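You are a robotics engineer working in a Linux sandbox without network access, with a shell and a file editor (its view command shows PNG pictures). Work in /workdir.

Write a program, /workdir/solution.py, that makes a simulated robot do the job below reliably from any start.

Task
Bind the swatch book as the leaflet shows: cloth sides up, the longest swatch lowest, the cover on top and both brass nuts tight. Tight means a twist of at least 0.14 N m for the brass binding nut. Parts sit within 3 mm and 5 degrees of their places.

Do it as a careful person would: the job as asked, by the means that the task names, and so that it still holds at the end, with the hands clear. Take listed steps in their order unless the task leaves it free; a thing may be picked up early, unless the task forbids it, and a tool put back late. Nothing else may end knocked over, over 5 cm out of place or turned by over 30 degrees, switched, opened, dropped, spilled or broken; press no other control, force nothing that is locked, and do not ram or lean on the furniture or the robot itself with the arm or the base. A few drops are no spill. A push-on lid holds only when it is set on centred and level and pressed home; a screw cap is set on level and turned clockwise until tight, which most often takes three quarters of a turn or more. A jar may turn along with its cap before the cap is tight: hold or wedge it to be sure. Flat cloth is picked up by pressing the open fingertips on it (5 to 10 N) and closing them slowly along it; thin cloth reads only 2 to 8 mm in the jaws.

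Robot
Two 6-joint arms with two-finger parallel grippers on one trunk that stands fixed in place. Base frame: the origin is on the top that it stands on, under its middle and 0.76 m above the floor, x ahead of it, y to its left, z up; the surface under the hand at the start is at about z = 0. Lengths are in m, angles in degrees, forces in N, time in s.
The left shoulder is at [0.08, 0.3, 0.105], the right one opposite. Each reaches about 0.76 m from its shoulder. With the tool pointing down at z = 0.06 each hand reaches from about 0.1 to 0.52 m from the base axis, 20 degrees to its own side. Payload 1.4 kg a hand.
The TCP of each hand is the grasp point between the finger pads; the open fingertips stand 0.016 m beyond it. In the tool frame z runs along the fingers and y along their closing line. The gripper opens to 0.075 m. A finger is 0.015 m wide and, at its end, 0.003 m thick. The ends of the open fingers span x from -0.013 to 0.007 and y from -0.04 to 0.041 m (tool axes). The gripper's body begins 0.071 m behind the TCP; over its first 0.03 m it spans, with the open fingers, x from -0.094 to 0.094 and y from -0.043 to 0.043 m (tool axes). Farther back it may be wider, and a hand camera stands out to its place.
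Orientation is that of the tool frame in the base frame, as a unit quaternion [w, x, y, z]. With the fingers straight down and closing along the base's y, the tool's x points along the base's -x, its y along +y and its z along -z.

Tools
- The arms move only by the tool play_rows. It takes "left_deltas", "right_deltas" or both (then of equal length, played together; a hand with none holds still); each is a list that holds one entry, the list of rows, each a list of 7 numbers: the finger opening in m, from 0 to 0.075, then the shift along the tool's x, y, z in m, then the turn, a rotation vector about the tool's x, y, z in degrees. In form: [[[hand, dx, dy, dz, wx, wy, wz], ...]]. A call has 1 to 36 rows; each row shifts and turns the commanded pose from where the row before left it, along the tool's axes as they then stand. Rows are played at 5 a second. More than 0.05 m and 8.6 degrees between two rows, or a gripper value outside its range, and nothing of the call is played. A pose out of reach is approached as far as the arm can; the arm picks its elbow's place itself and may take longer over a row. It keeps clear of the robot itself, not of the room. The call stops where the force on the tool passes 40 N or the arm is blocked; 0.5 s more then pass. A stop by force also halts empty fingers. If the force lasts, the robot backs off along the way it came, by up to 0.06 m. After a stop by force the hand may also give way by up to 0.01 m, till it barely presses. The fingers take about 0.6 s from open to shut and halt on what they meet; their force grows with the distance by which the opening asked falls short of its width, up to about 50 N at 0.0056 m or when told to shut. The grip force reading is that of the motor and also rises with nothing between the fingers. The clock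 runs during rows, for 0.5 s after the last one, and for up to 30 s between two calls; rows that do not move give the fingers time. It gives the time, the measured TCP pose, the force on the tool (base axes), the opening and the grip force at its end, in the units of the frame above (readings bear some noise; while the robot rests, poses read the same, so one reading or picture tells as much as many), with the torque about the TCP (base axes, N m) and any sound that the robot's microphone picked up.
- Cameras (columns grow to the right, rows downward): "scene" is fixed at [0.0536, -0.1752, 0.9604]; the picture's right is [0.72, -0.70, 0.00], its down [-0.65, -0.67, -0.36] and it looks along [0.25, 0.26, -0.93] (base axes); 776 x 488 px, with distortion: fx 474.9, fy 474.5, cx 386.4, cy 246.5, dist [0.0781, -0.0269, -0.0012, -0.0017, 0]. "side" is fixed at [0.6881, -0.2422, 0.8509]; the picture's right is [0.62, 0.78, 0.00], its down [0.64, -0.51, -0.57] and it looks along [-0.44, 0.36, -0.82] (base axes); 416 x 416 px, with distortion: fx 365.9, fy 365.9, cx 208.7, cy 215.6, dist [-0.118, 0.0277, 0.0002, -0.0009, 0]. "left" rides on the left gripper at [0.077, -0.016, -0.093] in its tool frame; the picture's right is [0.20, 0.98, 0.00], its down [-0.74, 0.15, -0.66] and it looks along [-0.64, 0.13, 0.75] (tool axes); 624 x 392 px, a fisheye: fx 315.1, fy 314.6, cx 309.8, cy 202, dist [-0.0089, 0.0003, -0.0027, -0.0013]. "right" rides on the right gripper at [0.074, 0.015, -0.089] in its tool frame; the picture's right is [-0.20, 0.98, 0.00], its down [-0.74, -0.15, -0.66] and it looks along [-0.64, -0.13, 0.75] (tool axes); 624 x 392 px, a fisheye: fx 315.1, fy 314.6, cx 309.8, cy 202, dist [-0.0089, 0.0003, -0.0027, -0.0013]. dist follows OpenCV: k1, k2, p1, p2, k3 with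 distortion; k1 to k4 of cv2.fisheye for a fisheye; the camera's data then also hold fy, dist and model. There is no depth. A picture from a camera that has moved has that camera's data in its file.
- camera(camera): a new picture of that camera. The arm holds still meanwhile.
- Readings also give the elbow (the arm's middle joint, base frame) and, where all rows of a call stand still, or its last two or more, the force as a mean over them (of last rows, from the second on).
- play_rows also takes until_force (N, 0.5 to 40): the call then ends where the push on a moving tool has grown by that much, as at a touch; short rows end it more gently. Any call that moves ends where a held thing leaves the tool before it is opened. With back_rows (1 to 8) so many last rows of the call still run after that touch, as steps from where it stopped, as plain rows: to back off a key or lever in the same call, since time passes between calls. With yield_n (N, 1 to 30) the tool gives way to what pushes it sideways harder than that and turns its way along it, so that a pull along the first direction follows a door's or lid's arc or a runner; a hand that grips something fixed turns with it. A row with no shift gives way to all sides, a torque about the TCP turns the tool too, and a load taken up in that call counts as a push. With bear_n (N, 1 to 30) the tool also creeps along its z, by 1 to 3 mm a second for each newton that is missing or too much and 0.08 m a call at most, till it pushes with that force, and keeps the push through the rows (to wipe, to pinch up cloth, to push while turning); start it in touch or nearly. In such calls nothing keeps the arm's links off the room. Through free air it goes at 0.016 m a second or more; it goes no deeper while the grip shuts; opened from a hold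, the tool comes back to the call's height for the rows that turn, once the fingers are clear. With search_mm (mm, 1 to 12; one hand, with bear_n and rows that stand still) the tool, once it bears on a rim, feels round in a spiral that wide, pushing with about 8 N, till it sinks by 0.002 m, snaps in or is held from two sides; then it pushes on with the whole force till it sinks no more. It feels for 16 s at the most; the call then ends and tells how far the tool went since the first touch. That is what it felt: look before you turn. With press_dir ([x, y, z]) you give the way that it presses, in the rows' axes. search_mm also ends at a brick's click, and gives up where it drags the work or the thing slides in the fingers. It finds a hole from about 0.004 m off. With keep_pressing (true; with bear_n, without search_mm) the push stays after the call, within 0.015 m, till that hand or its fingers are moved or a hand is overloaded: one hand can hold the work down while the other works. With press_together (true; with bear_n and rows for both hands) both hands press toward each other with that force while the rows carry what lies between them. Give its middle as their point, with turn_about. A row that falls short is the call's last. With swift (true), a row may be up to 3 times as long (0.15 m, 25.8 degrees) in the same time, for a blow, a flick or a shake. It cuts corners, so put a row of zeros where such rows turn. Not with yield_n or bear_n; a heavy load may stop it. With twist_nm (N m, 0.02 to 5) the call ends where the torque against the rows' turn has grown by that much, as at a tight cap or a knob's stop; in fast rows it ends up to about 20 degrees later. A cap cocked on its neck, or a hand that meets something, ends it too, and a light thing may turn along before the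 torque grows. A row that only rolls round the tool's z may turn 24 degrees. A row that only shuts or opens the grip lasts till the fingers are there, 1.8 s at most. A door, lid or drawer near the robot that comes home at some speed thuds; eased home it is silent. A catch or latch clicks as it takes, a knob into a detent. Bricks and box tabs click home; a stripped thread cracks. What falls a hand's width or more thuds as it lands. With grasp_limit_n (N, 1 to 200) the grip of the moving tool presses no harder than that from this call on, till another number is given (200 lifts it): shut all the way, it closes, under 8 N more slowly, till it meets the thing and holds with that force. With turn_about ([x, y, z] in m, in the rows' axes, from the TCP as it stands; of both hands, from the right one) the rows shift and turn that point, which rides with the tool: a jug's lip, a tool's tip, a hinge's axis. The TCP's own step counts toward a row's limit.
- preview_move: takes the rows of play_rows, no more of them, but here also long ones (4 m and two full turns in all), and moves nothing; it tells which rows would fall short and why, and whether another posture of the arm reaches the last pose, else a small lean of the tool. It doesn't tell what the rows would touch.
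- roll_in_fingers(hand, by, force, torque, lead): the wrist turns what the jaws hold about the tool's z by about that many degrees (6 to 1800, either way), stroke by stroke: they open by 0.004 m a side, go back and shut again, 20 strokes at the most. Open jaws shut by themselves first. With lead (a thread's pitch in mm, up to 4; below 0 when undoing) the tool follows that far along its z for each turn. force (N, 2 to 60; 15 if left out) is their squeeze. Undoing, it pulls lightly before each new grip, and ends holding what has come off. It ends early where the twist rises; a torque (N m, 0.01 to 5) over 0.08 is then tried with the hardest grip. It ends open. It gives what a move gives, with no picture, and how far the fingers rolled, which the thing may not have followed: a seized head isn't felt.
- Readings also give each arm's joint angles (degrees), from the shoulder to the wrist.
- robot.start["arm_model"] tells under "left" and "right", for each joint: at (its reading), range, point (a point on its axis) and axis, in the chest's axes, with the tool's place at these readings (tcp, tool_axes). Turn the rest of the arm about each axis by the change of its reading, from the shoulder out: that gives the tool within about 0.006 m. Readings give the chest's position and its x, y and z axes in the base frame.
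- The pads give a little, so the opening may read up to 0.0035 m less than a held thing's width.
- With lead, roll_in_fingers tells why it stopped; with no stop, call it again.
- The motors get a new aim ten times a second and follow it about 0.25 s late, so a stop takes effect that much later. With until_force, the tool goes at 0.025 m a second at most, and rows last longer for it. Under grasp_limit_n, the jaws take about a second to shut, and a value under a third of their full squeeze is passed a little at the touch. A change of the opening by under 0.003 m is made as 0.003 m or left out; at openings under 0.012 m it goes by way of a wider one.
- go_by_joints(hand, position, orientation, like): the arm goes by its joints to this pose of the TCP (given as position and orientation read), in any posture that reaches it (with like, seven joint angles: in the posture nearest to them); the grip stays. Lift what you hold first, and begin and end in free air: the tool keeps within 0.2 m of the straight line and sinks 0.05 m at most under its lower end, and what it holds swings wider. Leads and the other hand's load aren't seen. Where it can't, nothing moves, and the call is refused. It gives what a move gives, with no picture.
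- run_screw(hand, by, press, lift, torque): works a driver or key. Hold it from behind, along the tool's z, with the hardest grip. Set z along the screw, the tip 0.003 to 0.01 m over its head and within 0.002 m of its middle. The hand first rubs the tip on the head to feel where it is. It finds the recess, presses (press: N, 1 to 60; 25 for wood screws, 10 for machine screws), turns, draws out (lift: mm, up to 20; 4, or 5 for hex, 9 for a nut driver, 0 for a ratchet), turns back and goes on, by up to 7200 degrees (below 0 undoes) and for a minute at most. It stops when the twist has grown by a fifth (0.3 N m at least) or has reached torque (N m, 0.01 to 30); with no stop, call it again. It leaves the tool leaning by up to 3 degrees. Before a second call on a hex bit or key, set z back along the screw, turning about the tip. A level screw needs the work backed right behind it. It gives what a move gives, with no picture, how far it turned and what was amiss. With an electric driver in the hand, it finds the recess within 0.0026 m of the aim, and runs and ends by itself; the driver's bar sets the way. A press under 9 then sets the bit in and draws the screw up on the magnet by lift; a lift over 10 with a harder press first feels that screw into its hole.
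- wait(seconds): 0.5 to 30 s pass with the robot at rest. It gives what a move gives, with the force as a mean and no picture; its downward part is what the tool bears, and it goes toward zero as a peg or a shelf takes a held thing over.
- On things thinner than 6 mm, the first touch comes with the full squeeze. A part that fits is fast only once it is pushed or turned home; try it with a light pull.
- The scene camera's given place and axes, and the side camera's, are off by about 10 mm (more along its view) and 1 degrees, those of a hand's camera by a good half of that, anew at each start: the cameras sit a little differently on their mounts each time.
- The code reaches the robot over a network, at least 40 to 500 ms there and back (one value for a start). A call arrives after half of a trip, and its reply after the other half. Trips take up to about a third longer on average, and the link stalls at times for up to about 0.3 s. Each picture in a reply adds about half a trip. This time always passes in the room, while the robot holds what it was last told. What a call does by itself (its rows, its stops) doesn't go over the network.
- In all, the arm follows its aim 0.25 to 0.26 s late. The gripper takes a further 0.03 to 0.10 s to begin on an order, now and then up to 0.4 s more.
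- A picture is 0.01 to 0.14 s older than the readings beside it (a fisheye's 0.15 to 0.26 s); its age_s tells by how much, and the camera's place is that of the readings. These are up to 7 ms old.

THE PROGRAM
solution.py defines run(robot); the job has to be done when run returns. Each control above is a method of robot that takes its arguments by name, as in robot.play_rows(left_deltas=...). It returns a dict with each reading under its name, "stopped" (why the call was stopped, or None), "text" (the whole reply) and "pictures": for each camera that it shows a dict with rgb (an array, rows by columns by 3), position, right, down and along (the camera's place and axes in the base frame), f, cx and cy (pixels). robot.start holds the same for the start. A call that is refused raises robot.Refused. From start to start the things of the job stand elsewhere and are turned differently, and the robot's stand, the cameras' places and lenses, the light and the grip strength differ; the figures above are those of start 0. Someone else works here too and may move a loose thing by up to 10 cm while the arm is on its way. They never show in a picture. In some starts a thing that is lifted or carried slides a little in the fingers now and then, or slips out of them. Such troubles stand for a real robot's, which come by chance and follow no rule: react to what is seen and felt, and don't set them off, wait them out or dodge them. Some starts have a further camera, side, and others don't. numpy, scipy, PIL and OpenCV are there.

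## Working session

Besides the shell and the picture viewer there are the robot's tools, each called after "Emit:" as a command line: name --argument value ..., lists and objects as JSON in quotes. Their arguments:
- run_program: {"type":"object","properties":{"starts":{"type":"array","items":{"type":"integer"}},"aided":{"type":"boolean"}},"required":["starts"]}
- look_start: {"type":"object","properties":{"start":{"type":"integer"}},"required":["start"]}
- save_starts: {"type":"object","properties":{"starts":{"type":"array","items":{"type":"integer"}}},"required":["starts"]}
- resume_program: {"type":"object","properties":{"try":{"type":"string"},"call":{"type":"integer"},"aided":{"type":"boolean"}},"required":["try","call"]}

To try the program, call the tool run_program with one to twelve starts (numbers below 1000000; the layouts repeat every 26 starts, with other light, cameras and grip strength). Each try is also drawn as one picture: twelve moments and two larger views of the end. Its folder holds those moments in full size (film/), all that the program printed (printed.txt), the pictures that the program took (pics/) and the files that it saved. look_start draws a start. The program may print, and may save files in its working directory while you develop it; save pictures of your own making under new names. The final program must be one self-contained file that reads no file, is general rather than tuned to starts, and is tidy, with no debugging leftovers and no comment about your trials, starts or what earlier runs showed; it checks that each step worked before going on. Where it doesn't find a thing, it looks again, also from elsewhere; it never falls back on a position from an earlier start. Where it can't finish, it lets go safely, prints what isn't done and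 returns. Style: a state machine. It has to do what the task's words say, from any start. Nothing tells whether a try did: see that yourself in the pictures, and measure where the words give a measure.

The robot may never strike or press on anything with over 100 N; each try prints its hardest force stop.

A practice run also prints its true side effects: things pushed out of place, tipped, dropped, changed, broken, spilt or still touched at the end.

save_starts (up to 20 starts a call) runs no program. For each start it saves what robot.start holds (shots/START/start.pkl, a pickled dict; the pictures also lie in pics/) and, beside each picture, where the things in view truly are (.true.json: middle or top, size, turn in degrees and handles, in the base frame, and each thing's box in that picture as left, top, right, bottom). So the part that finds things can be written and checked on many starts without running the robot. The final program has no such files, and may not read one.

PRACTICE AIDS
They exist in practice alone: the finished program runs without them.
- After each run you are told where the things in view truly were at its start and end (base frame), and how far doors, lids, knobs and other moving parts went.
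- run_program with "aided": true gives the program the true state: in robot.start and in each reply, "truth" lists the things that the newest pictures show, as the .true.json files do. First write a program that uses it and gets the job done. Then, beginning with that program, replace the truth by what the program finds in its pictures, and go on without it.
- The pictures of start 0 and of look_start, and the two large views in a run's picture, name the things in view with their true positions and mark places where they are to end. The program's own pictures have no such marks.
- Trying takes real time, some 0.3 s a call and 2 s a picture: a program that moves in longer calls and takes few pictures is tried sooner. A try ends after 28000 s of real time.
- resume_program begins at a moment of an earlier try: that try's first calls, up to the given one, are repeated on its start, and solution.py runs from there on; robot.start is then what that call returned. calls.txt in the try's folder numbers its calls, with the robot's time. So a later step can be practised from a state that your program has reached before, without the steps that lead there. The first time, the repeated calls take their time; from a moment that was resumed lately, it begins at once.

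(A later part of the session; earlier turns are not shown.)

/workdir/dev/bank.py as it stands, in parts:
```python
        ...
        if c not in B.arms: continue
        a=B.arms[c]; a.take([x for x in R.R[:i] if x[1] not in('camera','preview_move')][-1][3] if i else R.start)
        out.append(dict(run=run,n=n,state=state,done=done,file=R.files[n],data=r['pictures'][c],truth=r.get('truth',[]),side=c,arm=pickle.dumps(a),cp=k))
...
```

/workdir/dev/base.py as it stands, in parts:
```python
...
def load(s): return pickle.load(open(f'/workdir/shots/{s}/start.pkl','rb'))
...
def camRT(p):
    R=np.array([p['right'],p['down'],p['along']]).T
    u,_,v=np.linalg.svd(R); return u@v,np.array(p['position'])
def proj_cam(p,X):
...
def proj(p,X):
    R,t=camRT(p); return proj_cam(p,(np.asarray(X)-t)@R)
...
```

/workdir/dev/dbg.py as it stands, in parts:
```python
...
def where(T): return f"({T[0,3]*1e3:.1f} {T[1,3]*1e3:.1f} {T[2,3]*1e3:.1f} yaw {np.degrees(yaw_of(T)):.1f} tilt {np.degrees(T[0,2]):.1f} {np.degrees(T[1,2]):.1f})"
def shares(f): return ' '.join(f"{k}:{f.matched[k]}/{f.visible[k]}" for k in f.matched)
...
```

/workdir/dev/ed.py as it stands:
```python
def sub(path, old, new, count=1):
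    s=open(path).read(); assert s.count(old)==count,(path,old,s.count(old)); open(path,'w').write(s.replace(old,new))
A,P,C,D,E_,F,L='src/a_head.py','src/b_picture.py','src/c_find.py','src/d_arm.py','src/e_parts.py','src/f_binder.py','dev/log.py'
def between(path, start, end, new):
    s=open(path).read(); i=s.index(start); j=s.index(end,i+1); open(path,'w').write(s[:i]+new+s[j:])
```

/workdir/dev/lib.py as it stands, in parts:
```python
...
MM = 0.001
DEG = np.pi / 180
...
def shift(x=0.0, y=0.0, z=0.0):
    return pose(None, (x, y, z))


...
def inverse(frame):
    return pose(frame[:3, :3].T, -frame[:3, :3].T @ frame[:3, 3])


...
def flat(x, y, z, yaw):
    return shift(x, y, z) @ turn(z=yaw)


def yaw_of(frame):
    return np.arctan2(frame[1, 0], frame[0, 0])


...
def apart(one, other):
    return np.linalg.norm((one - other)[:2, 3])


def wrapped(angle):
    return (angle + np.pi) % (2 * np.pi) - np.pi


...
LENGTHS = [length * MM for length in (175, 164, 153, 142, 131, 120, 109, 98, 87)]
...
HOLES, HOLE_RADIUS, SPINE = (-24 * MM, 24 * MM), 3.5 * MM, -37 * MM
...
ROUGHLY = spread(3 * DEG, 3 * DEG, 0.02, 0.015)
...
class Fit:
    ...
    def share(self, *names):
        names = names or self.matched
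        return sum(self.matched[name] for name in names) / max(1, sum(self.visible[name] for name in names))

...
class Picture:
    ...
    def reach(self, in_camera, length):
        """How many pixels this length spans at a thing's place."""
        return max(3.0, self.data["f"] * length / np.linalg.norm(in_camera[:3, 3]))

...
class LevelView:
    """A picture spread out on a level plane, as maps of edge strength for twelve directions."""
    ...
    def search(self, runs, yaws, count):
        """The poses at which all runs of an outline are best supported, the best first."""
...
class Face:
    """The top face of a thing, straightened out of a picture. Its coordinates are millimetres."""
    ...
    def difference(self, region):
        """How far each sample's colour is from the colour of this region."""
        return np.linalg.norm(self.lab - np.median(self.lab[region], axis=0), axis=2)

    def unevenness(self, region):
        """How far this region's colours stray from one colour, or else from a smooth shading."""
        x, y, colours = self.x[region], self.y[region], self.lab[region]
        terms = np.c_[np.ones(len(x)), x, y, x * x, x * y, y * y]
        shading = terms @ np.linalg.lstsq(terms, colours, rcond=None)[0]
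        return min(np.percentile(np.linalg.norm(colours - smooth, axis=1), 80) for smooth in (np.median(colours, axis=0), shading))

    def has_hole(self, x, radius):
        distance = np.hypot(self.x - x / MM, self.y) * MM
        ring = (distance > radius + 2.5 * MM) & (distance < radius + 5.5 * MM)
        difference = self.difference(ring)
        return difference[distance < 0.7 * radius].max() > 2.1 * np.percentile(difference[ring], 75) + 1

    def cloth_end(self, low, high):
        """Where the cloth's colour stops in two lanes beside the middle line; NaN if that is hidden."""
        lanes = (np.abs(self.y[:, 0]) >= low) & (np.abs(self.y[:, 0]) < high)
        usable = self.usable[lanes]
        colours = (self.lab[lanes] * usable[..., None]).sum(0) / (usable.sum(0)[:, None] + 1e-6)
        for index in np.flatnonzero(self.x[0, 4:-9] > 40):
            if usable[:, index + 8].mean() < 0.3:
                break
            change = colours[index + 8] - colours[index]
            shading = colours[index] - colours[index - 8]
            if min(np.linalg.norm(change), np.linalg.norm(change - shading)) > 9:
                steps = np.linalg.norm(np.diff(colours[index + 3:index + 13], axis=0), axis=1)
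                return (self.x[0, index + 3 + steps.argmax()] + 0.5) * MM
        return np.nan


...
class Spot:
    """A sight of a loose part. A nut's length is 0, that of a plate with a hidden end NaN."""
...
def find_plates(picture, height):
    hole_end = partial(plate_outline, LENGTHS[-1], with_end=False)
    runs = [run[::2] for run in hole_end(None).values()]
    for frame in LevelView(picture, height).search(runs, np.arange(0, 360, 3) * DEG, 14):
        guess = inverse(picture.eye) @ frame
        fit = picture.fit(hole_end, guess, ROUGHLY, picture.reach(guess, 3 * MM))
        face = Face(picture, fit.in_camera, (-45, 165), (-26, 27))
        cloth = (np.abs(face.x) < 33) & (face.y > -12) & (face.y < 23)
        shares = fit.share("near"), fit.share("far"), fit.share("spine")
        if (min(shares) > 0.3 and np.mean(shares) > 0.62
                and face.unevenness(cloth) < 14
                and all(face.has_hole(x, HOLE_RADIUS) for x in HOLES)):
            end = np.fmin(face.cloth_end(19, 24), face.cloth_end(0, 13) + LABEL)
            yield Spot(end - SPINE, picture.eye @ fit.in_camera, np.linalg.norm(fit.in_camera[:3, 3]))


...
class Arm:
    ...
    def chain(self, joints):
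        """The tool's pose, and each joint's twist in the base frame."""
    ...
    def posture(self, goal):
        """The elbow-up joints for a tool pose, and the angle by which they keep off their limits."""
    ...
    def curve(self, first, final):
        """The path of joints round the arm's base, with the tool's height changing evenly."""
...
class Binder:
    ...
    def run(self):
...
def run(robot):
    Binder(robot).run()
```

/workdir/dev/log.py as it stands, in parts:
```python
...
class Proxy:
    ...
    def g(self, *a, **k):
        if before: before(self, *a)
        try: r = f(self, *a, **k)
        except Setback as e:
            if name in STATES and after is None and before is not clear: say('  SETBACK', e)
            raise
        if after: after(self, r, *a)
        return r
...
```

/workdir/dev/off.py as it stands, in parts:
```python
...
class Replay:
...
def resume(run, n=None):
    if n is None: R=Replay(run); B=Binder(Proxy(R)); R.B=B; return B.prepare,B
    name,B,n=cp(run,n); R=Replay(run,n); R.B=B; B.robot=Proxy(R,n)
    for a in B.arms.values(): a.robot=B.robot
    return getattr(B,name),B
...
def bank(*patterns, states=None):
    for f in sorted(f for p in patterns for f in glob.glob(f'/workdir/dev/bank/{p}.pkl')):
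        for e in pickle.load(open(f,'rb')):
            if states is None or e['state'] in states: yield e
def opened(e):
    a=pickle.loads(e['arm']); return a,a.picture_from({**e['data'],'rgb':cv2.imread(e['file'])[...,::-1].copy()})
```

```bash
cd /workdir && python3 - <<'E'
exec(open('/workdir/dev/ed.py').read())
between(C,'        difference = face.difference(top)\n','            yield Spot(0.0','''        lightness = face.lab[..., 0]
        if (fit.share("rim") > 0.84 and fit.share("bore") > 0.45
                and lightness[radius < 2].min() < np.percentile(lightness[top], 25) - 4
                and np.percentile(face.difference(top)[around], 30) > 22):
''')
E
cat > dev/t19.py <<'E'
"""plate finder on near pictures: which true plates near the picture's middle are missed, and why"""
exec(open('/workdir/dev/off.py').read())
rows=[]
hole_end = partial(plate_outline, LENGTHS[-1], with_end=False); runs = [run[::2] for run in hole_end(None).values()]
for e in bank(*sys.argv[2:],states=('survey','approach','recover')):
    if e['done']>8: continue
    a,p=opened(e); T=[x for x in e['truth'] if 'canvas swatch' in x['name'] or 'book cover' in x['name']]
    for frame in LevelView(p, .012).search(runs, np.arange(0, 360, 3) * DEG, 14):
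        guess = inverse(p.eye) @ frame
        fit = p.fit(hole_end, guess, ROUGHLY, p.reach(guess, 3 * MM)); F=p.eye@fit.in_camera
        sh=fit.share("near"), fit.share("far"), fit.share("spine")
        if min(sh)<.2 or np.mean(sh)<.5: continue
        face = Face(p, fit.in_camera, (-45, 165), (-26, 27))
        d=[(apart(flat(*x['centre'],x['yaw']*DEG)@shift(-x['size'][0]/2-SPINE),F),abs(wrapped(x['yaw']*DEG-yaw_of(F))),x['size'][0],x['centre'][2]) for x in T]
        rows.append(dict(run=e['run'],n=e['n'],state=e['state'],fit=fit,face=face.__dict__,T=F,near=min(d,default=(9,9,0,0))))
pickle.dump(rows,open(sys.argv[1],'wb'))
E
time (python3 dev/t19.py /tmp/p1.pkl '015_start?' & python3 dev/t19.py /tmp/p2.pkl '015_start??'; wait)
cat > dev/t20.py <<'E'
exec(open('/workdir/dev/off.py').read())
rows=sum((pickle.load(open(f,'rb')) for f in ('/tmp/p1.pkl','/tmp/p2.pkl')),[])
from collections import Counter
C=Counter()
for r in rows:
    face=Face.__new__(Face); face.__dict__=r['face']; fit=r['fit']; dist=np.linalg.norm(fit.in_camera[:3,3])
    cloth = (np.abs(face.x) < 33) & (face.y > -12) & (face.y < 23)
    sh=fit.share("near"), fit.share("far"), fit.share("spine")
    def hole(x):
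        distance = np.hypot(face.x - x / MM, face.y) * MM; ring = (distance > HOLE_RADIUS + 2.5 * MM) & (distance < HOLE_RADIUS + 5.5 * MM)
        d = face.difference(ring); return d[distance < 0.7 * HOLE_RADIUS].max(), np.percentile(d[ring], 75)
    t=(min(sh) > 0.3 and np.mean(sh) > 0.62, face.unevenness(cloth) < 14, all(face.has_hole(x, HOLE_RADIUS) for x in HOLES))
    true=r['near'][0]<.04 and r['near'][1]<.15
    C[bool(true),bool(dist<.28),bool(all(t))]+=1
    if r['state']=='approach' and dist<.24 and true and not all(t) and min(fit.share('hole 0'),fit.share('hole 1'))>.3 or all(t) and not true:
        print(true,r['run'][9:],r['n'],f'd{dist:.2f}',shares(fit),''.join('ny'[int(x)] for x in t),np.round([hole(x) for x in HOLES]).ravel(),np.round(r['near'],3))
print(C)
E
python3 dev/t20.py | cut -c1-200
```

```text
False 0 20 d0.27 spine:18/18 near:24/25 far:25/25 hole 0:8/20 hole 1:9/20 yyy [28.  2. 24.  4.] [0.17 0.19 0.09 0.01]
False 0 22 d0.27 spine:11/12 near:10/11 far:23/25 hole 0:9/20 hole 1:11/20 yyy [28.  2. 27.  3.] [0.18 0.13 0.09 0.01]
True 0 92 d0.22 spine:5/18 near:25/25 far:6/25 hole 0:9/20 hole 1:10/20 nyn [18. 31. 14. 28.] [0.03 0.03 0.1  0.01]
True 0 138 d0.21 spine:9/18 near:25/25 far:4/16 hole 0:9/20 hole 1:10/20 nnn [10. 27. 23. 23.] [0.03 0.   0.1  0.01]
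True 0 248 d0.23 spine:14/14 near:23/23 far:25/25 hole 0:8/20 hole 1:10/20 yyn [7. 8. 5. 6.] [0.02 0.03 0.11 0.04]
False 1 13 d0.32 spine:18/18 near:25/25 far:25/25 hole 0:6/20 hole 1:5/20 yyy [29.  6. 33.  7.] [0.17 0.02 0.09 0.01]
True 1 67 d0.23 spine:11/18 near:25/25 far:8/25 hole 0:13/20 hole 1:10/20 yyn [18. 27. 16. 28.] [0.04 0.01 0.1  0.01]
True 1 87 d0.22 spine:13/18 near:18/25 far:25/25 hole 0:14/20 hole 1:14/17 yyn [24.  2. 21. 10.] [0.01 0.03 0.11 0.01]
False 2 15 d0.32 spine:18/18 near:23/25 far:25/25 hole 0:6/20 hole 1:11/20 yyy [26.  5. 28.  5.] [0.18 0.01 0.13 0.01]
True 2 21 d0.22 spine:17/18 near:23/25 far:24/25 hole 0:7/20 hole 1:6/8 yyn [32.  4. 40. 44.] [0.03 0.02 0.12 0.01]
True 2 115 d0.23 spine:14/18 near:25/25 far:24/24 hole 0:12/20 hole 1:9/9 yyn [40.  3. 49. 52.] [0.01 0.06 0.1  0.01]
False 4 15 d0.36 spine:18/18 near:24/25 far:25/25 hole 0:6/20 hole 1:12/20 yyy [28.  5. 29.  3.] [0.17 0.44 0.09 0.01]
False 4 22 d0.26 spine:16/18 near:25/25 far:25/25 hole 0:11/20 hole 1:11/20 yyy [33.  3. 26.  3.] [0.17 0.46 0.09 0.01]
True 4 22 d0.23 spine:9/18 near:10/25 far:18/23 hole 0:10/20 hole 1:11/20 nnn [23. 69. 34. 45.] [0.03 0.01 0.14 0.01]
False 4 24 d0.25 spine:12/12 near:13/13 far:23/25 hole 0:11/20 hole 1:15/20 yyy [29.  5. 29.  3.] [0.17 0.42 0.09 0.01]
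False 4 24 d0.37 spine:16/18 near:22/25 far:11/25 hole 0:11/20 hole 1:14/20 yyy [9. 2. 8. 2.] [0.15 2.81 0.09 0.01]
True 4 104 d0.22 spine:5/18 near:25/25 far:6/25 hole 0:15/20 hole 1:10/20 nnn [26. 32. 20. 35.] [0.03 0.02 0.1  0.01]
False 5 19 d0.36 spine:18/18 near:25/25 far:25/25 hole 0:4/20 hole 1:13/20 yyy [34.  8. 36.  8.] [0.16 0.   0.09 0.01]
False 5 24 d0.26 spine:17/18 near:25/25 far:25/25 hole 0:12/20 hole 1:10/20 yyy [34.  5. 26.  4.] [0.14 0.02 0.09 0.01]
False 5 26 d0.25 spine:13/14 near:15/15 far:25/25 hole 0:12/20 hole 1:10/20 yyy [27.  5. 26.  3.] [0.14 0.02 0.09 0.01]
False 5 47 d0.21 spine:15/15 near:24/24 far:21/25 hole 0:8/20 hole 1:9/20 yyy [24.  3. 22.  5.] [0.12 0.01 0.17 0.  ]
False 7 13 d0.31 spine:18/18 near:22/25 far:25/25 hole 0:5/20 hole 1:10/20 yyy [23.  5. 26.  5.] [0.14 0.51 0.09 0.01]
False 7 21 d0.31 spine:16/18 near:24/25 far:25/25 hole 0:11/20 hole 1:3/20 yyy [21.  2. 19.  3.] [0.14 0.49 0.09 0.01]
False 9 19 d0.36 spine:16/16 near:15/15 far:25/25 hole 0:8/20 hole 1:9/20 yyy [30.  6. 30.  6.] [0.15 0.15 0.09 0.01]
False 9 35 d0.27 spine:18/18 near:25/25 far:24/25 hole 0:7/20 hole 1:8/20 yyy [30.  2. 24.  4.] [0.14 0.12 0.09 0.01]
False 9 37 d0.27 spine:12/13 near:13/14 far:25/25 hole 0:9/20 hole 1:12/20 yyy [22.  6. 21.  2.] [0.14 0.17 0.09 0.01]
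False 12 13 d0.37 spine:18/18 near:6/8 far:25/25 hole 0:6/20 hole 1:11/20 yyy [30.  6. 32.  5.] [0.2  0.1  0.13 0.01]
False 12 20 d0.27 spine:17/18 near:24/25 far:25/25 hole 0:8/20 hole 1:9/20 yyy [29.  4. 23.  3.] [0.19 0.23 0.09 0.01]
False 12 22 d0.26 spine:13/13 near:12/12 far:25/25 hole 0:10/20 hole 1:12/20 yyy [20.  5. 20.  3.] [0.19 0.29 0.09 0.01]
False 18 13 d0.31 spine:18/18 near:22/25 far:25/25 hole 0:2/20 hole 1:12/20 yyy [31.  7. 36.  9.] [0.15 0.   0.09 0.01]
False 18 21 d0.32 spine:18/18 near:25/25 far:25/25 hole 0:13/20 hole 1:3/20 yyy [27.  2. 25.  3.] [0.15 0.01 0.09 0.01]
True 18 56 d0.23 spine:9/14 near:22/22 far:6/25 hole 0:12/20 hole 1:9/20 nnn [37. 40. 38. 34.] [0.03 0.03 0.1  0.01]
True 18 80 d0.22 spine:10/18 near:25/25 far:5/25 hole 0:12/20 hole 1:9/20 nyn [22. 27. 17. 30.] [0.04 0.01 0.1  0.01]
True 18 102 d0.20 spine:17/18 near:15/25 far:24/24 hole 0:12/20 hole 1:6/8 yyn [43.  5. 31. 23.] [0.   0.   0.11 0.01]
True 18 228 d0.18 spine:12/18 near:25/25 far:25/25 hole 0:10/20 hole 1:19/20 yyn [ 8.  3. 15.  2.] [0.01 0.01 0.09 0.01]
False 21 13 d0.36 spine:18/18 near:11/12 far:25/25 hole 0:4/20 hole 1:5/8 yyy [34.  4. 26. 10.] [0.17 0.09 0.09 0.01]
False 21 19 d0.36 spine:15/15 near:8/8 far:25/25 hole 0:7/20 hole 1:19/20 yyy [33.  5. 34.  6.] [0.17 0.09 0.09 0.01]
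False 21 21 d0.36 spine:11/18 near:11/25 far:25/25 hole 0:6/20 hole 1:11/20 yyy [26. 10. 38. 10.] [0.05 0.02 0.16 0.01]
False 21 24 d0.25 spine:17/18 near:25/25 far:24/25 hole 0:9/20 hole 1:9/20 yyy [29.  3. 26.  5.] [0.14 0.06 0.09 0.01]
False 21 26 d0.26 spine:11/11 near:9/9 far:24/25 hole 0:13/20 hole 1:11/20 yyy [24.  4. 23.  2.] [0.15 0.01 0.09 0.01]
True 21 182 d0.22 spine:18/18 near:24/25 far:23/23 hole 0:15/20 hole 1:8/8 yyn [45.  3. 40. 41.] [0.01 0.01 0.1  0.01]
False 24 15 d0.31 spine:18/18 near:23/25 far:25/25 hole 0:8/20 hole 1:12/20 yyy [34.  6. 38.  6.] [0.14 0.32 0.09 0.01]
False 24 19 d0.39 spine:14/18 near:25/25 far:8/25 hole 0:7/20 hole 1:13/20 yyy [27. 11. 41. 13.] [0.04 3.13 0.16 0.01]
False 25 13 d0.33 spine:11/14 near:25/25 far:25/25 hole 0:5/20 hole 1:10/20 yyy [29.  5. 33.  4.] [0.16 0.07 0.09 0.01]
False 25 26 d0.20 spine:8/8 near:23/23 far:25/25 hole 0:5/20 hole 1:11/20 yyy [27. 10. 30.  8.] [0.15 0.09 0.09 0.01]
False 25 30 d0.26 spine:17/18 near:25/25 far:25/25 hole 0:11/20 hole 1:12/20 yyy [29.  3. 25.  3.] [0.14 0.12 0.09 0.01]
False 25 32 d0.26 spine:10/11 near:9/10 far:23/25 hole 0:12/20 hole 1:11/20 yyy [24.  4. 25.  2.] [0.15 0.06 0.09 0.01]
True 25 85 d0.23 spine:5/18 near:25/25 far:6/25 hole 0:13/20 hole 1:9/20 nnn [33. 35. 12. 36.] [0.03 0.01 0.1  0.01]
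True 25 154 d0.22 spine:18/18 near:23/25 far:25/25 hole 0:20/20 hole 1:13/14 yyn [46.  3. 56. 34.] [0.   0.02 0.1  0.01]
Counter({(False, False, False): 852, (False, True, False): 356, (True, False, True): 352, (True, True, True): 182, (True, False, False): 119, (True, True, False): 59, (False, False, True): 17, (False,
real	0m55.444s
user	1m26.706s
sys	0m3.881s
```

```bash
cd /workdir && python3 - <<'E'
exec(open('/workdir/dev/ed.py').read())
sub(C,'''        if (min(shares) > 0.3 and np.mean(shares) > 0.62
                and face.unevenness(cloth) < 14
                and all(face.has_hole(x, HOLE_RADIUS) for x in HOLES)):''','''        if (min(shares) > 0.3 and np.mean(shares) > 0.62 and face.unevenness(cloth) < 14
                and (fit.share() > 0.8 or all(face.has_hole(x, HOLE_RADIUS) for x in HOLES))):''')
s=open('dev/t20.py').read()
s=s.replace("    if r['state']=='approach' and dist<.24 and true and not all(t) and min(fit.share('hole 0'),fit.share('hole 1'))>.3 or all(t) and not true:","    if t[0] and t[1] and not t[2] and fit.share()>.8:")
open('dev/t20.py','w').write(s)
E
python3 dev/t20.py | cut -c1-160 | head -20; grep -E 'plan|seen|SETB|measure| #' runs/015_start5/log.txt | sed -n '/choose \[1\]/,$p' | head -12 | cut -c1-170;  grep -E 'plan|seen|SETB|measure| #' runs/015_start4/log.txt | sed -n '/choose \[1\]/,$p' | head -8 | cut -c1-170; python3 - <<'E'
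exec(open('/workdir/dev/off.py').read())
R=Replay('015_start5'); t=[(r[0],r[3]['text']) for r in R.R if r[1]=='preview_move']
print(len(t)); 
for n,x in t[:60:8]: print(n,x[:420].replace('\n',' / '))
E
```

```text
False 0 9 d0.47 spine:18/18 near:25/25 far:24/25 hole 0:8/20 hole 1:18/20 yyn [ 5. 11. 25.  1.] [0.04 3.13 0.12 0.01]
False 0 11 d0.53 spine:18/18 near:25/25 far:24/25 hole 0:8/20 hole 1:18/20 yyn [ 4.  6. 16.  1.] [0.03 3.12 0.12 0.01]
False 0 13 d0.62 spine:18/18 near:25/25 far:25/25 hole 0:13/20 hole 1:20/20 yyn [5. 5. 9. 1.] [0.03 3.13 0.12 0.01]
False 0 13 d0.37 spine:18/18 near:23/23 far:25/25 hole 0:6/20 hole 1:0/0 yyn [30.  3. 25. 19.] [0.18 0.22 0.09 0.01]
True 0 15 d0.68 spine:18/18 near:13/15 far:24/24 hole 0:11/20 hole 1:20/20 yyn [8. 4. 6. 2.] [0.02 0.   0.12 0.01]
True 0 20 d0.26 spine:18/18 near:12/12 far:13/13 hole 0:14/20 hole 1:0/0 yyn [66.  3. 58. 47.] [0.01 0.04 0.14 0.01]
True 0 20 d0.45 spine:18/18 near:25/25 far:25/25 hole 0:2/20 hole 1:17/20 yyn [ 3.  2. 10.  1.] [0.01 0.04 0.15 0.01]
True 0 24 d0.25 spine:8/8 near:20/25 far:19/19 hole 0:0/0 hole 1:11/20 yyn [15. 33. 34.  2.] [0.01 0.05 0.12 0.01]
False 0 160 d0.19 spine:18/18 near:25/25 far:24/25 hole 0:5/20 hole 1:19/20 yyn [15. 17. 35.  3.] [0.05 3.14 0.12 0.01]
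False 1 11 d0.48 spine:18/18 near:25/25 far:24/25 hole 0:10/20 hole 1:19/20 yyn [ 6. 10. 31.  1.] [0.04 3.12 0.12 0.01]
False 1 11 d0.47 spine:18/18 near:25/25 far:25/25 hole 0:9/20 hole 1:17/20 yyn [11. 18.  5.  3.] [0.03 3.14 0.11 0.01]
False 1 13 d0.57 spine:18/18 near:25/25 far:25/25 hole 0:11/20 hole 1:20/20 yyn [ 6.  7. 14.  1.] [0.04 3.14 0.12 0.01]
False 1 41 d0.26 spine:18/18 near:25/25 far:24/25 hole 0:11/20 hole 1:13/20 yyn [27. 47.  3.  3.] [0.02 3.14 0.1  0.01]
True 1 127 d0.22 spine:17/18 near:22/25 far:22/22 hole 0:13/20 hole 1:0/0 yyn [40.  4. 10. 56.] [0.   0.01 0.1  0.01]
False 1 149 d0.23 spine:18/18 near:25/25 far:25/25 hole 0:9/20 hole 1:16/20 yyn [ 4. 10. 34.  3.] [0.05 3.13 0.12 0.01]
False 2 11 d0.43 spine:18/18 near:25/25 far:24/25 hole 0:9/20 hole 1:18/20 yyn [ 6.  9. 27.  1.] [0.05 3.13 0.12 0.01]
False 2 13 d0.49 spine:18/18 near:25/25 far:23/25 hole 0:8/20 hole 1:20/20 yyn [ 5.  7. 18.  1.] [0.04 3.13 0.12 0.01]
False 2 15 d0.58 spine:18/18 near:25/25 far:25/25 hole 0:4/20 hole 1:20/20 yyn [3. 4. 7. 1.] [0.04 3.13 0.12 0.01]
True 2 19 d0.38 spine:18/18 near:25/25 far:25/25 hole 0:9/20 hole 1:0/0 yyn [35.  3.  9. 32.] [0.01 0.   0.13 0.01]
True 2 21 d0.22 spine:17/18 near:23/25 far:24/25 hole 0:7/20 hole 1:6/8 yyn [32.  4. 40. 44.] [0.03 0.02 0.12 0.01]
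 137.0 #71 choose [1] left
  SETBACK no arm can take it from where it lies
 137.0 #106 recover [1] left
    seen 86@(389,81,20,-90)
 169.4 #109 choose [1] left
    plan left (432.1 309.4 17.0 yaw -96.7 tilt 0.0 0.0) S 0 
 169.4 #109 approach [1] left
    seen 128@(262,319,15,-95) 97@(345,293,15,-96) 152@(433,310,14,-96)
  SETBACK it is not where it was seen
 173.6 #111 recover [1] left
    seen 
 176.4 #114 choose [1] left
  93.0 #48 choose [1] right
  SETBACK no arm can take it from where it lies
  93.0 #98 recover [1] right
    seen 90@(439,78,19,-116)
 101.2 #101 choose [1] right
    plan left (413.4 391.7 17.0 yaw -84.1 tilt 0.0 0.0) S 0 
 101.2 #101 approach [1] right
    seen 130@(251,360,17,-84) 97@(338,354,17,-84) 158@(419,391,15,-84)
305
72 left hand would fall short: row 5, 6, 7 (row 5: the arm would meet the robot's body; short by 0.021 m and 1.0 degrees; another posture of the arm reaches the last pose)
80 left hand would fall short: row 5, 6, 7 (row 5: the arm would meet the robot's body; short by 0.022 m and 1.0 degrees; another posture of the arm reaches the last pose)
88 left hand would fall short: row 8, 9, 10 (row 8: the arm would meet the robot's body; short by 0.009 m and 0.0 degrees; another posture of the arm reaches the last pose)
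96 every row is in reach
104 left hand would fall short: row 8, 9, 10 (row 8: the arm would meet the robot's body; short by 0.023 m and 1.0 degrees; another posture of the arm reaches the last pose)
128 left hand would fall short: row 10, 11, 12 (row 10: the arm would meet the robot's body; short by 0.013 m and 0.0 degrees; another posture of the arm reaches the last pose)
136 left hand would fall short: row 4, 5, 6 (row 4: the arm would meet the robot's body; short by 0.011 m and 0.0 degrees; another posture of the arm reaches the last pose)
144 left hand would fall short: row 5, 6, 7 (row 5: the arm would meet the robot's body; short by 0.017 m and 0.0 degrees; another posture of the arm reaches the last pose)
```

```bash
cd /workdir && python3 - <<'E'
exec(open('/workdir/dev/ed.py').read())
sub(C,'''and (fit.share() > 0.8 or all(face.has_hole(x, HOLE_RADIUS) for x in HOLES))):''','''and all(face.has_hole(x) for x in HOLES)):''')
between(C,'    def has_hole(','    def cloth_end','''    def has_hole(self, x):
        distance = np.hypot(self.x - x / MM, self.y) * MM
        ring = (distance > HOLE_RADIUS + 2.5 * MM) & (distance < HOLE_RADIUS + 5.5 * MM)
        difference = self.difference(ring)
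        return difference[distance < 0.7 * HOLE_RADIUS].max() > 1.75 * np.percentile(difference[ring], 75) + 1

''')
s=open('dev/t20.py').read()
s=s.replace("has_hole(x, HOLE_RADIUS)","has_hole(x)").replace("    if t[0] and t[1] and not t[2] and fit.share()>.8:","    if all(t) and not all(hole(x)[0]>2.1*hole(x)[1]+1 for x in HOLES):")
open('dev/t20.py','w').write(s)
E
python3 dev/t20.py | grep -v ^Coun | awk '{print $1,$2,$3,$4,$(NF-3),$(NF-2),$(NF-1),$NF}' | head -30; python3 - <<'E'
exec(open('/workdir/dev/off.py').read())
for run,n in (('015_start5',71),('015_start4',48)):
    st,B=resume(run,n); print([(round(s.length*1e3) if s.length==s.length else 0,where(s.frame),round(s.distance,2)) for s in B.spots if not abs(s.length-.164)>.016])
    _h=Arm.has_room; log=[]
    def h(a,*g):
        r=_h(a,*g); log.append(f"{'Y' if r else 'n'}{len(g)}:{np.linalg.norm(g[-1][:2,3]-a.points[0,:2])*1e3:.0f}"); return r
    Arm.has_room=h
    try: st()
    except BaseException as e: print(e)
    print(' '.join(log)); Arm.has_room=_h
E
```

```text
True 1 87 d0.22 [0.01 0.03 0.11 0.01]
False 4 20 d0.24 [0.17 0.44 0.09 0.01]
True 4 101 d0.47 [0. 0. 0.13 0.01]
True 7 17 d0.32 [0.02 0.02 0.16 0.01]
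True 12 13 d0.64 [0.03 0.01 0.11 0.01]
True 12 142 d0.48 [0.01 0.01 0.09 0.01]
True 18 228 d0.18 [0.01 0.01 0.09 0.01]
True 24 19 d0.37 [0.01 0.01 0.13 0.01]
True 25 13 d0.56 [0.01 0.02 0.12 0.01]
True 25 17 d0.59 [0.02 0.02 0.09 0.01]
True 25 34 d0.24 [0.01 0.03 0.11 0.01]
[(153, '(432.1 309.4 11.5 yaw -96.7 tilt 1.0 -0.1)', np.float64(0.38)), (164, '(179.4 344.9 13.3 yaw -97.2 tilt 1.0 0.4)', np.float64(0.35))]
   0.0 #71 choose [1] left
  SETBACK no arm can take it from where it lies
no arm can take it from where it lies
n4:114 n4:114 n4:114 n4:113 n4:114 n4:114 n4:114 n4:114 n4:114 n4:114 n4:113 n4:113 n4:114 n4:130 Y4:130 Y2:361 Y2:381 Y2:342 Y2:346 Y2:365 Y2:384 n4:118 n4:118 n4:121 Y4:121 Y2:342 Y2:361 Y2:323 Y2:327 Y2:346 Y2:365 n4:114 n4:114 n4:113 Y4:115 n4:131 Y4:129 Y2:359 Y2:378 Y2:340 Y2:344 Y2:363 Y2:382 n4:129 Y4:131 Y2:363 Y2:344 Y2:348 Y2:367 n4:118 n4:119 n4:119 n4:118 n4:122 n4:121 n4:121 Y4:122 Y2:344 Y2:363 Y2:325 Y2:329 Y2:348 Y2:367
[(160, '(161.9 368.4 21.1 yaw -83.5 tilt 0.3 0.2)', np.float64(0.33)), (151, '(413.4 391.7 13.7 yaw -84.1 tilt 2.8 0.7)', np.float64(0.37))]
   0.0 #48 choose [1] right
  SETBACK no arm can take it from where it lies
no arm can take it from where it lies
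n4:110 n4:109 n4:110 n4:110 n4:109 n4:109 n4:110 n4:109 n4:109 n4:110 n4:125 n4:125 n4:116 n4:116 n4:117 n4:117 n4:111 n4:111 n4:109 n4:110 n4:124 n4:124 n4:126 n4:116 n4:116 n4:115 n4:116 n4:116 n4:117 n4:111 n4:111 n4:110 n4:123 n4:123 n4:127 n4:117 n4:114 n4:115 n4:115 n4:118 n4:111 n4:110 n4:122 n4:128 n4:118 n4:114 n4:115 n4:119 n4:112 n4:110
```

```bash
cd /workdir && python3 - <<'E'
exec(open('/workdir/dev/off.py').read())
import re
for run,n in (('015_start4',48),('015_start5',71)):
    st,B=resume(run,n); print('calib',np.degrees(B.arms['left'].calibration[:6]),B.arms['left'].calibration[6:12],where(B.arms['left'].jig))
    _h=Arm.has_room
    def h(a,*g):
        r=_h(a,*g)
        if len(g)==4:
            R=B.robot.r; t=R.R[R.i-1][3]['text']; q=a.posture(g[2])[0]; rd=a.chain(q+a.trim)[0]; rad=lambda T:np.linalg.norm(T[:2,3]-a.points[0,:2])*1e3
            npath=len(a.curve(a.joints,a.posture(g[0])[0])[::4])
            if rad(g[2])>119: print(f"r {rad(g[2]):.0f} read {rad(rd):.0f} z {rd[2,3]*1e3:.0f} j6 {np.degrees(q[5]):.0f} pitch {np.degrees(np.arcsin(g[2][2,0])):.0f} path {npath}",re.sub('left hand would fall short|the arm would meet the robot.s|; another posture.*','',t))
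        return r
    Arm.has_room=h
    try: st()
    except BaseException as e: pass
    Arm.has_room=_h
E
```

```text
calib [-0.78 -0.42 -0.1  -1.29 -0.67  2.58] [ 0.    0.   -0.03 -0.18 -0.11  0.  ] (287.8 113.6 0.0 yaw -89.8 tilt 0.0 0.0)
   0.0 #48 choose [1] right
r 125 read 124 z 28 j6 -102 pitch 0 path 5 : row 7, 8, 9 (row 7:  body; short by 0.033 m and 0.0 degrees; no clear posture reaches the last pose from here; it does with the tool turned by [-1.0, 15.0, 0.0] degrees about the base axes)
r 125 read 119 z 27 j6 43 pitch 0 path 4 : row 6, 7, 8 (row 6:  body; short by 0.079 m and 1.0 degrees
r 124 read 118 z 27 j6 51 pitch -8 path 5 : row 7, 8, 9 (row 7:  body; short by 0.092 m and 1.0 degrees
r 124 read 124 z 28 j6 -89 pitch 8 path 4 : row 6, 7, 8 (row 6:  body; short by 0.035 m and 0.0 degrees; no clear posture reaches the last pose from here; it does with the tool turned by [-1.0, 15.0, 2.0] degrees about the base axes)
r 126 read 120 z 28 j6 37 pitch 8 path 3 : row 5, 6, 7 (row 5:  body; short by 0.063 m and 1.0 degrees
r 123 read 118 z 27 j6 59 pitch -15 path 5 : row 7, 8, 9 (row 7:  body; short by 0.096 m and 1.0 degrees
r 123 read 123 z 28 j6 -78 pitch 15 path 4 : row 5, 6, 7 (row 5:  body; short by 0.037 m and 0.0 degrees; no clear posture reaches the last pose from here; it does with the tool turned by [-11.0, 10.0, 3.0] degrees about the base axes)
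r 127 read 120 z 28 j6 32 pitch 15 path 3 : row 6 (row 6:  body; short by 0.011 m and 0.0 degrees
r 122 read 123 z 29 j6 -69 pitch 21 path 3 : row 5, 6, 7 (row 5:  body; short by 0.036 m and 0.0 degrees; no clear posture reaches the last pose from here)
r 128 read 121 z 28 j6 29 pitch 21 path 3 : row 6 (row 6:  body; short by 0.013 m and 0.0 degrees
  SETBACK no arm can take it from where it lies
calib [1.98 0.18 0.33 2.98 2.81 1.25] [ 0.    0.   -0.02 -0.18 -0.14 -0.  ] (261.6 111.1 0.0 yaw -90.3 tilt 0.0 0.0)
   0.0 #71 choose [1] left
r 130 read 145 z 29 j6 -102 pitch 0 path 3 : row 5, 6, 7 (row 5:  body; short by 0.014 m and 0.0 degrees
r 130 read 148 z 30 j6 45 pitch 0 path 6 every row is in reach
r 121 read 136 z 32 j6 -92 pitch 0 path 3 : row 5, 6, 7 (row 5:  body; short by 0.014 m and 0.0 degrees
r 121 read 139 z 34 j6 51 pitch 0 path 6 every row is in reach
r 131 read 148 z 30 j6 -114 pitch -8 path 4 : row 6, 7, 8 (row 6:  body; short by 0.009 m and 0.0 degrees
r 129 read 146 z 31 j6 52 pitch -8 path 6 every row is in reach
r 129 read 141 z 27 j6 -89 pitch 8 path 3 : row 5, 6, 7 (row 5:  body; short by 0.016 m and 0.0 degrees
r 131 read 148 z 29 j6 39 pitch 8 path 5 every row is in reach
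r 122 read 139 z 33 j6 -105 pitch -8 path 4 : row 6, 7, 8 (row 6:  body; short by 0.01 m and 0.0 degrees
r 121 read 138 z 34 j6 59 pitch -8 path 6 : row 8, 9, 10 (row 8:  body; short by 0.023 m and 1.0 degrees
r 121 read 132 z 29 j6 -79 pitch 8 path 3 : row 5, 6, 7 (row 5:  body; short by 0.014 m and 0.0 degrees
r 122 read 139 z 32 j6 43 pitch 8 path 5 every row is in reach
  SETBACK no arm can take it from where it lies
```

```bash
cd /workdir && python3 - <<'E'
import sys; sys.path.insert(0,'dev')
from base import *
ims=[]
for s,c in ((18,'scene'),(4,'scene'),(25,'scene'),(9,'scene')):
    st=load(s); p=st['pictures'][c]; im=p['rgb'][...,::-1].copy()
    for x in np.arange(.4,.81,.1):
        u=proj(p,[(x,y,0) for y in np.arange(-.5,.61,.02)]).astype(np.int32); cv2.polylines(im,[u],False,(0,255,0) if abs(x-.5)<.01 else (0,160,255),1)
    for y in np.arange(-.4,.61,.1):
        u=proj(p,[(x,y,0) for x in np.arange(.4,.81,.02)]).astype(np.int32); cv2.polylines(im,[u],False,(0,255,0) if abs(y)<.01 else (0,160,255),1)
    cv2.putText(im,str(s),(10,470),0,1,(0,255,0),2); ims.append(im[:,:776]); print(s,im.shape,p['position'],list(st['pictures']))
cv2.imwrite('v/a.png',np.vstack([np.hstack(ims[:2]),np.hstack(ims[2:])]))
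E
```

```text
18 (488, 776, 3) [0.1234 0.2601 1.3995] ['scene', 'right', 'left', 'side']
4 (488, 776, 3) [ 0.0013 -0.0345  1.0041] ['scene', 'right', 'left', 'side']
25 (488, 776, 3) [-0.0089  0.0576  1.0137] ['scene', 'right', 'left', 'side']
9 (488, 776, 3) [ 0.0164 -0.1568  0.9924] ['scene', 'right', 'left', 'side']
```

View /workdir/v/a.png

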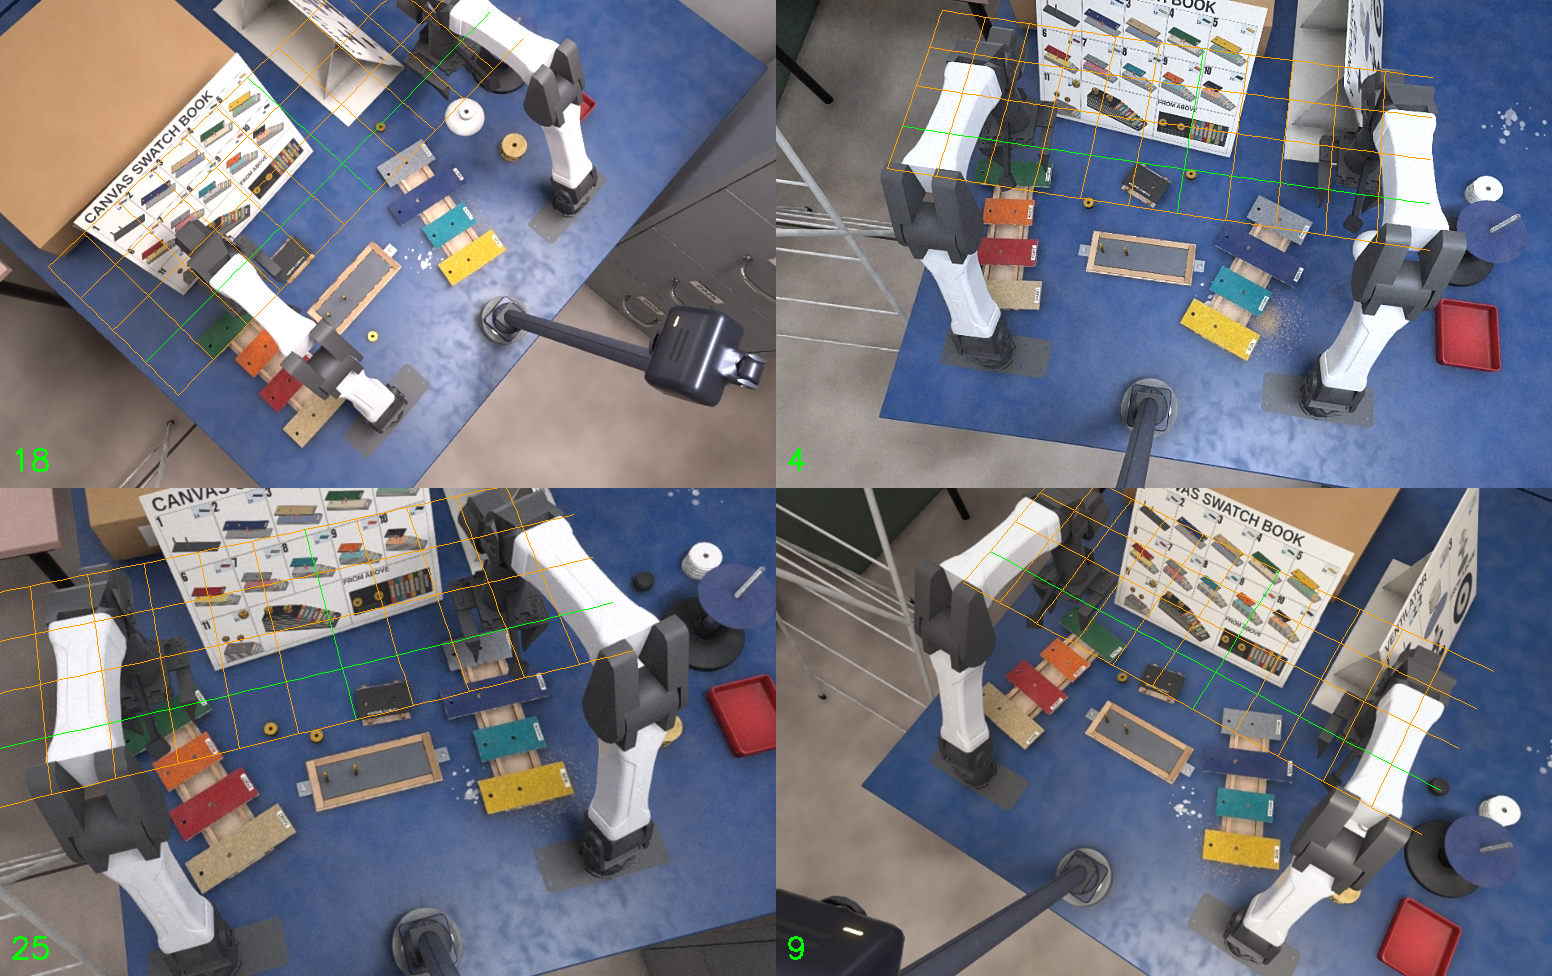

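```bash
cd /workdir && python3 - <<'E'
import re,glob,numpy as np
for f in sorted(glob.glob('runs/01[25]_*/log.txt')):
    last=None;done=0;first=True
    for l in open(f):
        m=re.match(r' *[\d.]+ #(\d+) (\w+) \[(\d+)\]',l)
        if m:
            done=int(m[3]); st=m[2]; n=m[1]
            if st=='grasp': last=np.array([-1,0,1,0,0,0.]); first=True
        m=re.match(r' +held +\[(.*?)\] at \[(.*?)\](.*)',l)
        if m and last is not None:
            v=np.array(m[1].replace('|','').split(),float); d=v-last
            if np.linalg.norm(d[:3])>(3.2 if first else 2) or np.abs(d[3:]).max()>4: print(f[5:-8],n,st,done,'first' if first else '',np.round(d,1))
            last=v; first=False
E
echo; python3 - <<'E'
import re,glob,numpy as np
for f in sorted(glob.glob('/workdir/runs/015_*/log.txt')):
    out=[];done=0
    for l in open(f):
        m=re.match(r' *[\d.]+ #(\d+) (\w+) \[(\d+)\]',l)
        if m: done=int(m[3]); st=m[2]
        m=re.match(r' +held +\[(.*?)\] at \[(.*?)\](.*)',l)
        if m and done>=9 and st=='thread':
            at=np.array(m[2].replace('|','').split(),float); z=max(int(t.split()[2]) for t in re.findall(r'TRUE\((.*?)\)',l)); out.append((done,at[2],z-54))
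    if out:
        o=np.array(out); print(f[-20:-8],[(f'{np.mean((o[:,1]-o[:,2])[o[:,0]==d]):.1f}',int((o[:,0]==d).sum()),o[o[:,0]==d][-1,1:].tolist()) for d in (9,10) if (o[:,0]==d).any()])
E
```

```text
s/015_start0 [('-0.6', 2, [5.3, 6.0]), ('1.9', 21, [5.4, 6.0])]
s/015_start1 [('-0.6', 2, [5.2, 6.0])]
/015_start18 [('-0.3', 2, [5.3, 6.0]), ('0.1', 2, [5.7, 6.0])]
s/015_start2 [('-0.6', 2, [5.2, 6.0]), ('0.5', 2, [6.0, 6.0])]
/015_start21 [('-0.0', 2, [5.8, 6.0]), ('-1.5', 2, [6.4, 8.0])]
/015_start25 [('0.4', 2, [6.3, 6.0]), ('0.6', 2, [6.2, 6.0])]
s/015_start7 [('-1.9', 5, [4.4, 6.0]), ('-2.0', 2, [4.2, 6.0])]Traceback (most recent call last):
  File "<stdin>", line 11, in <module>
ValueError: could not convert string to float: 'mid'
```

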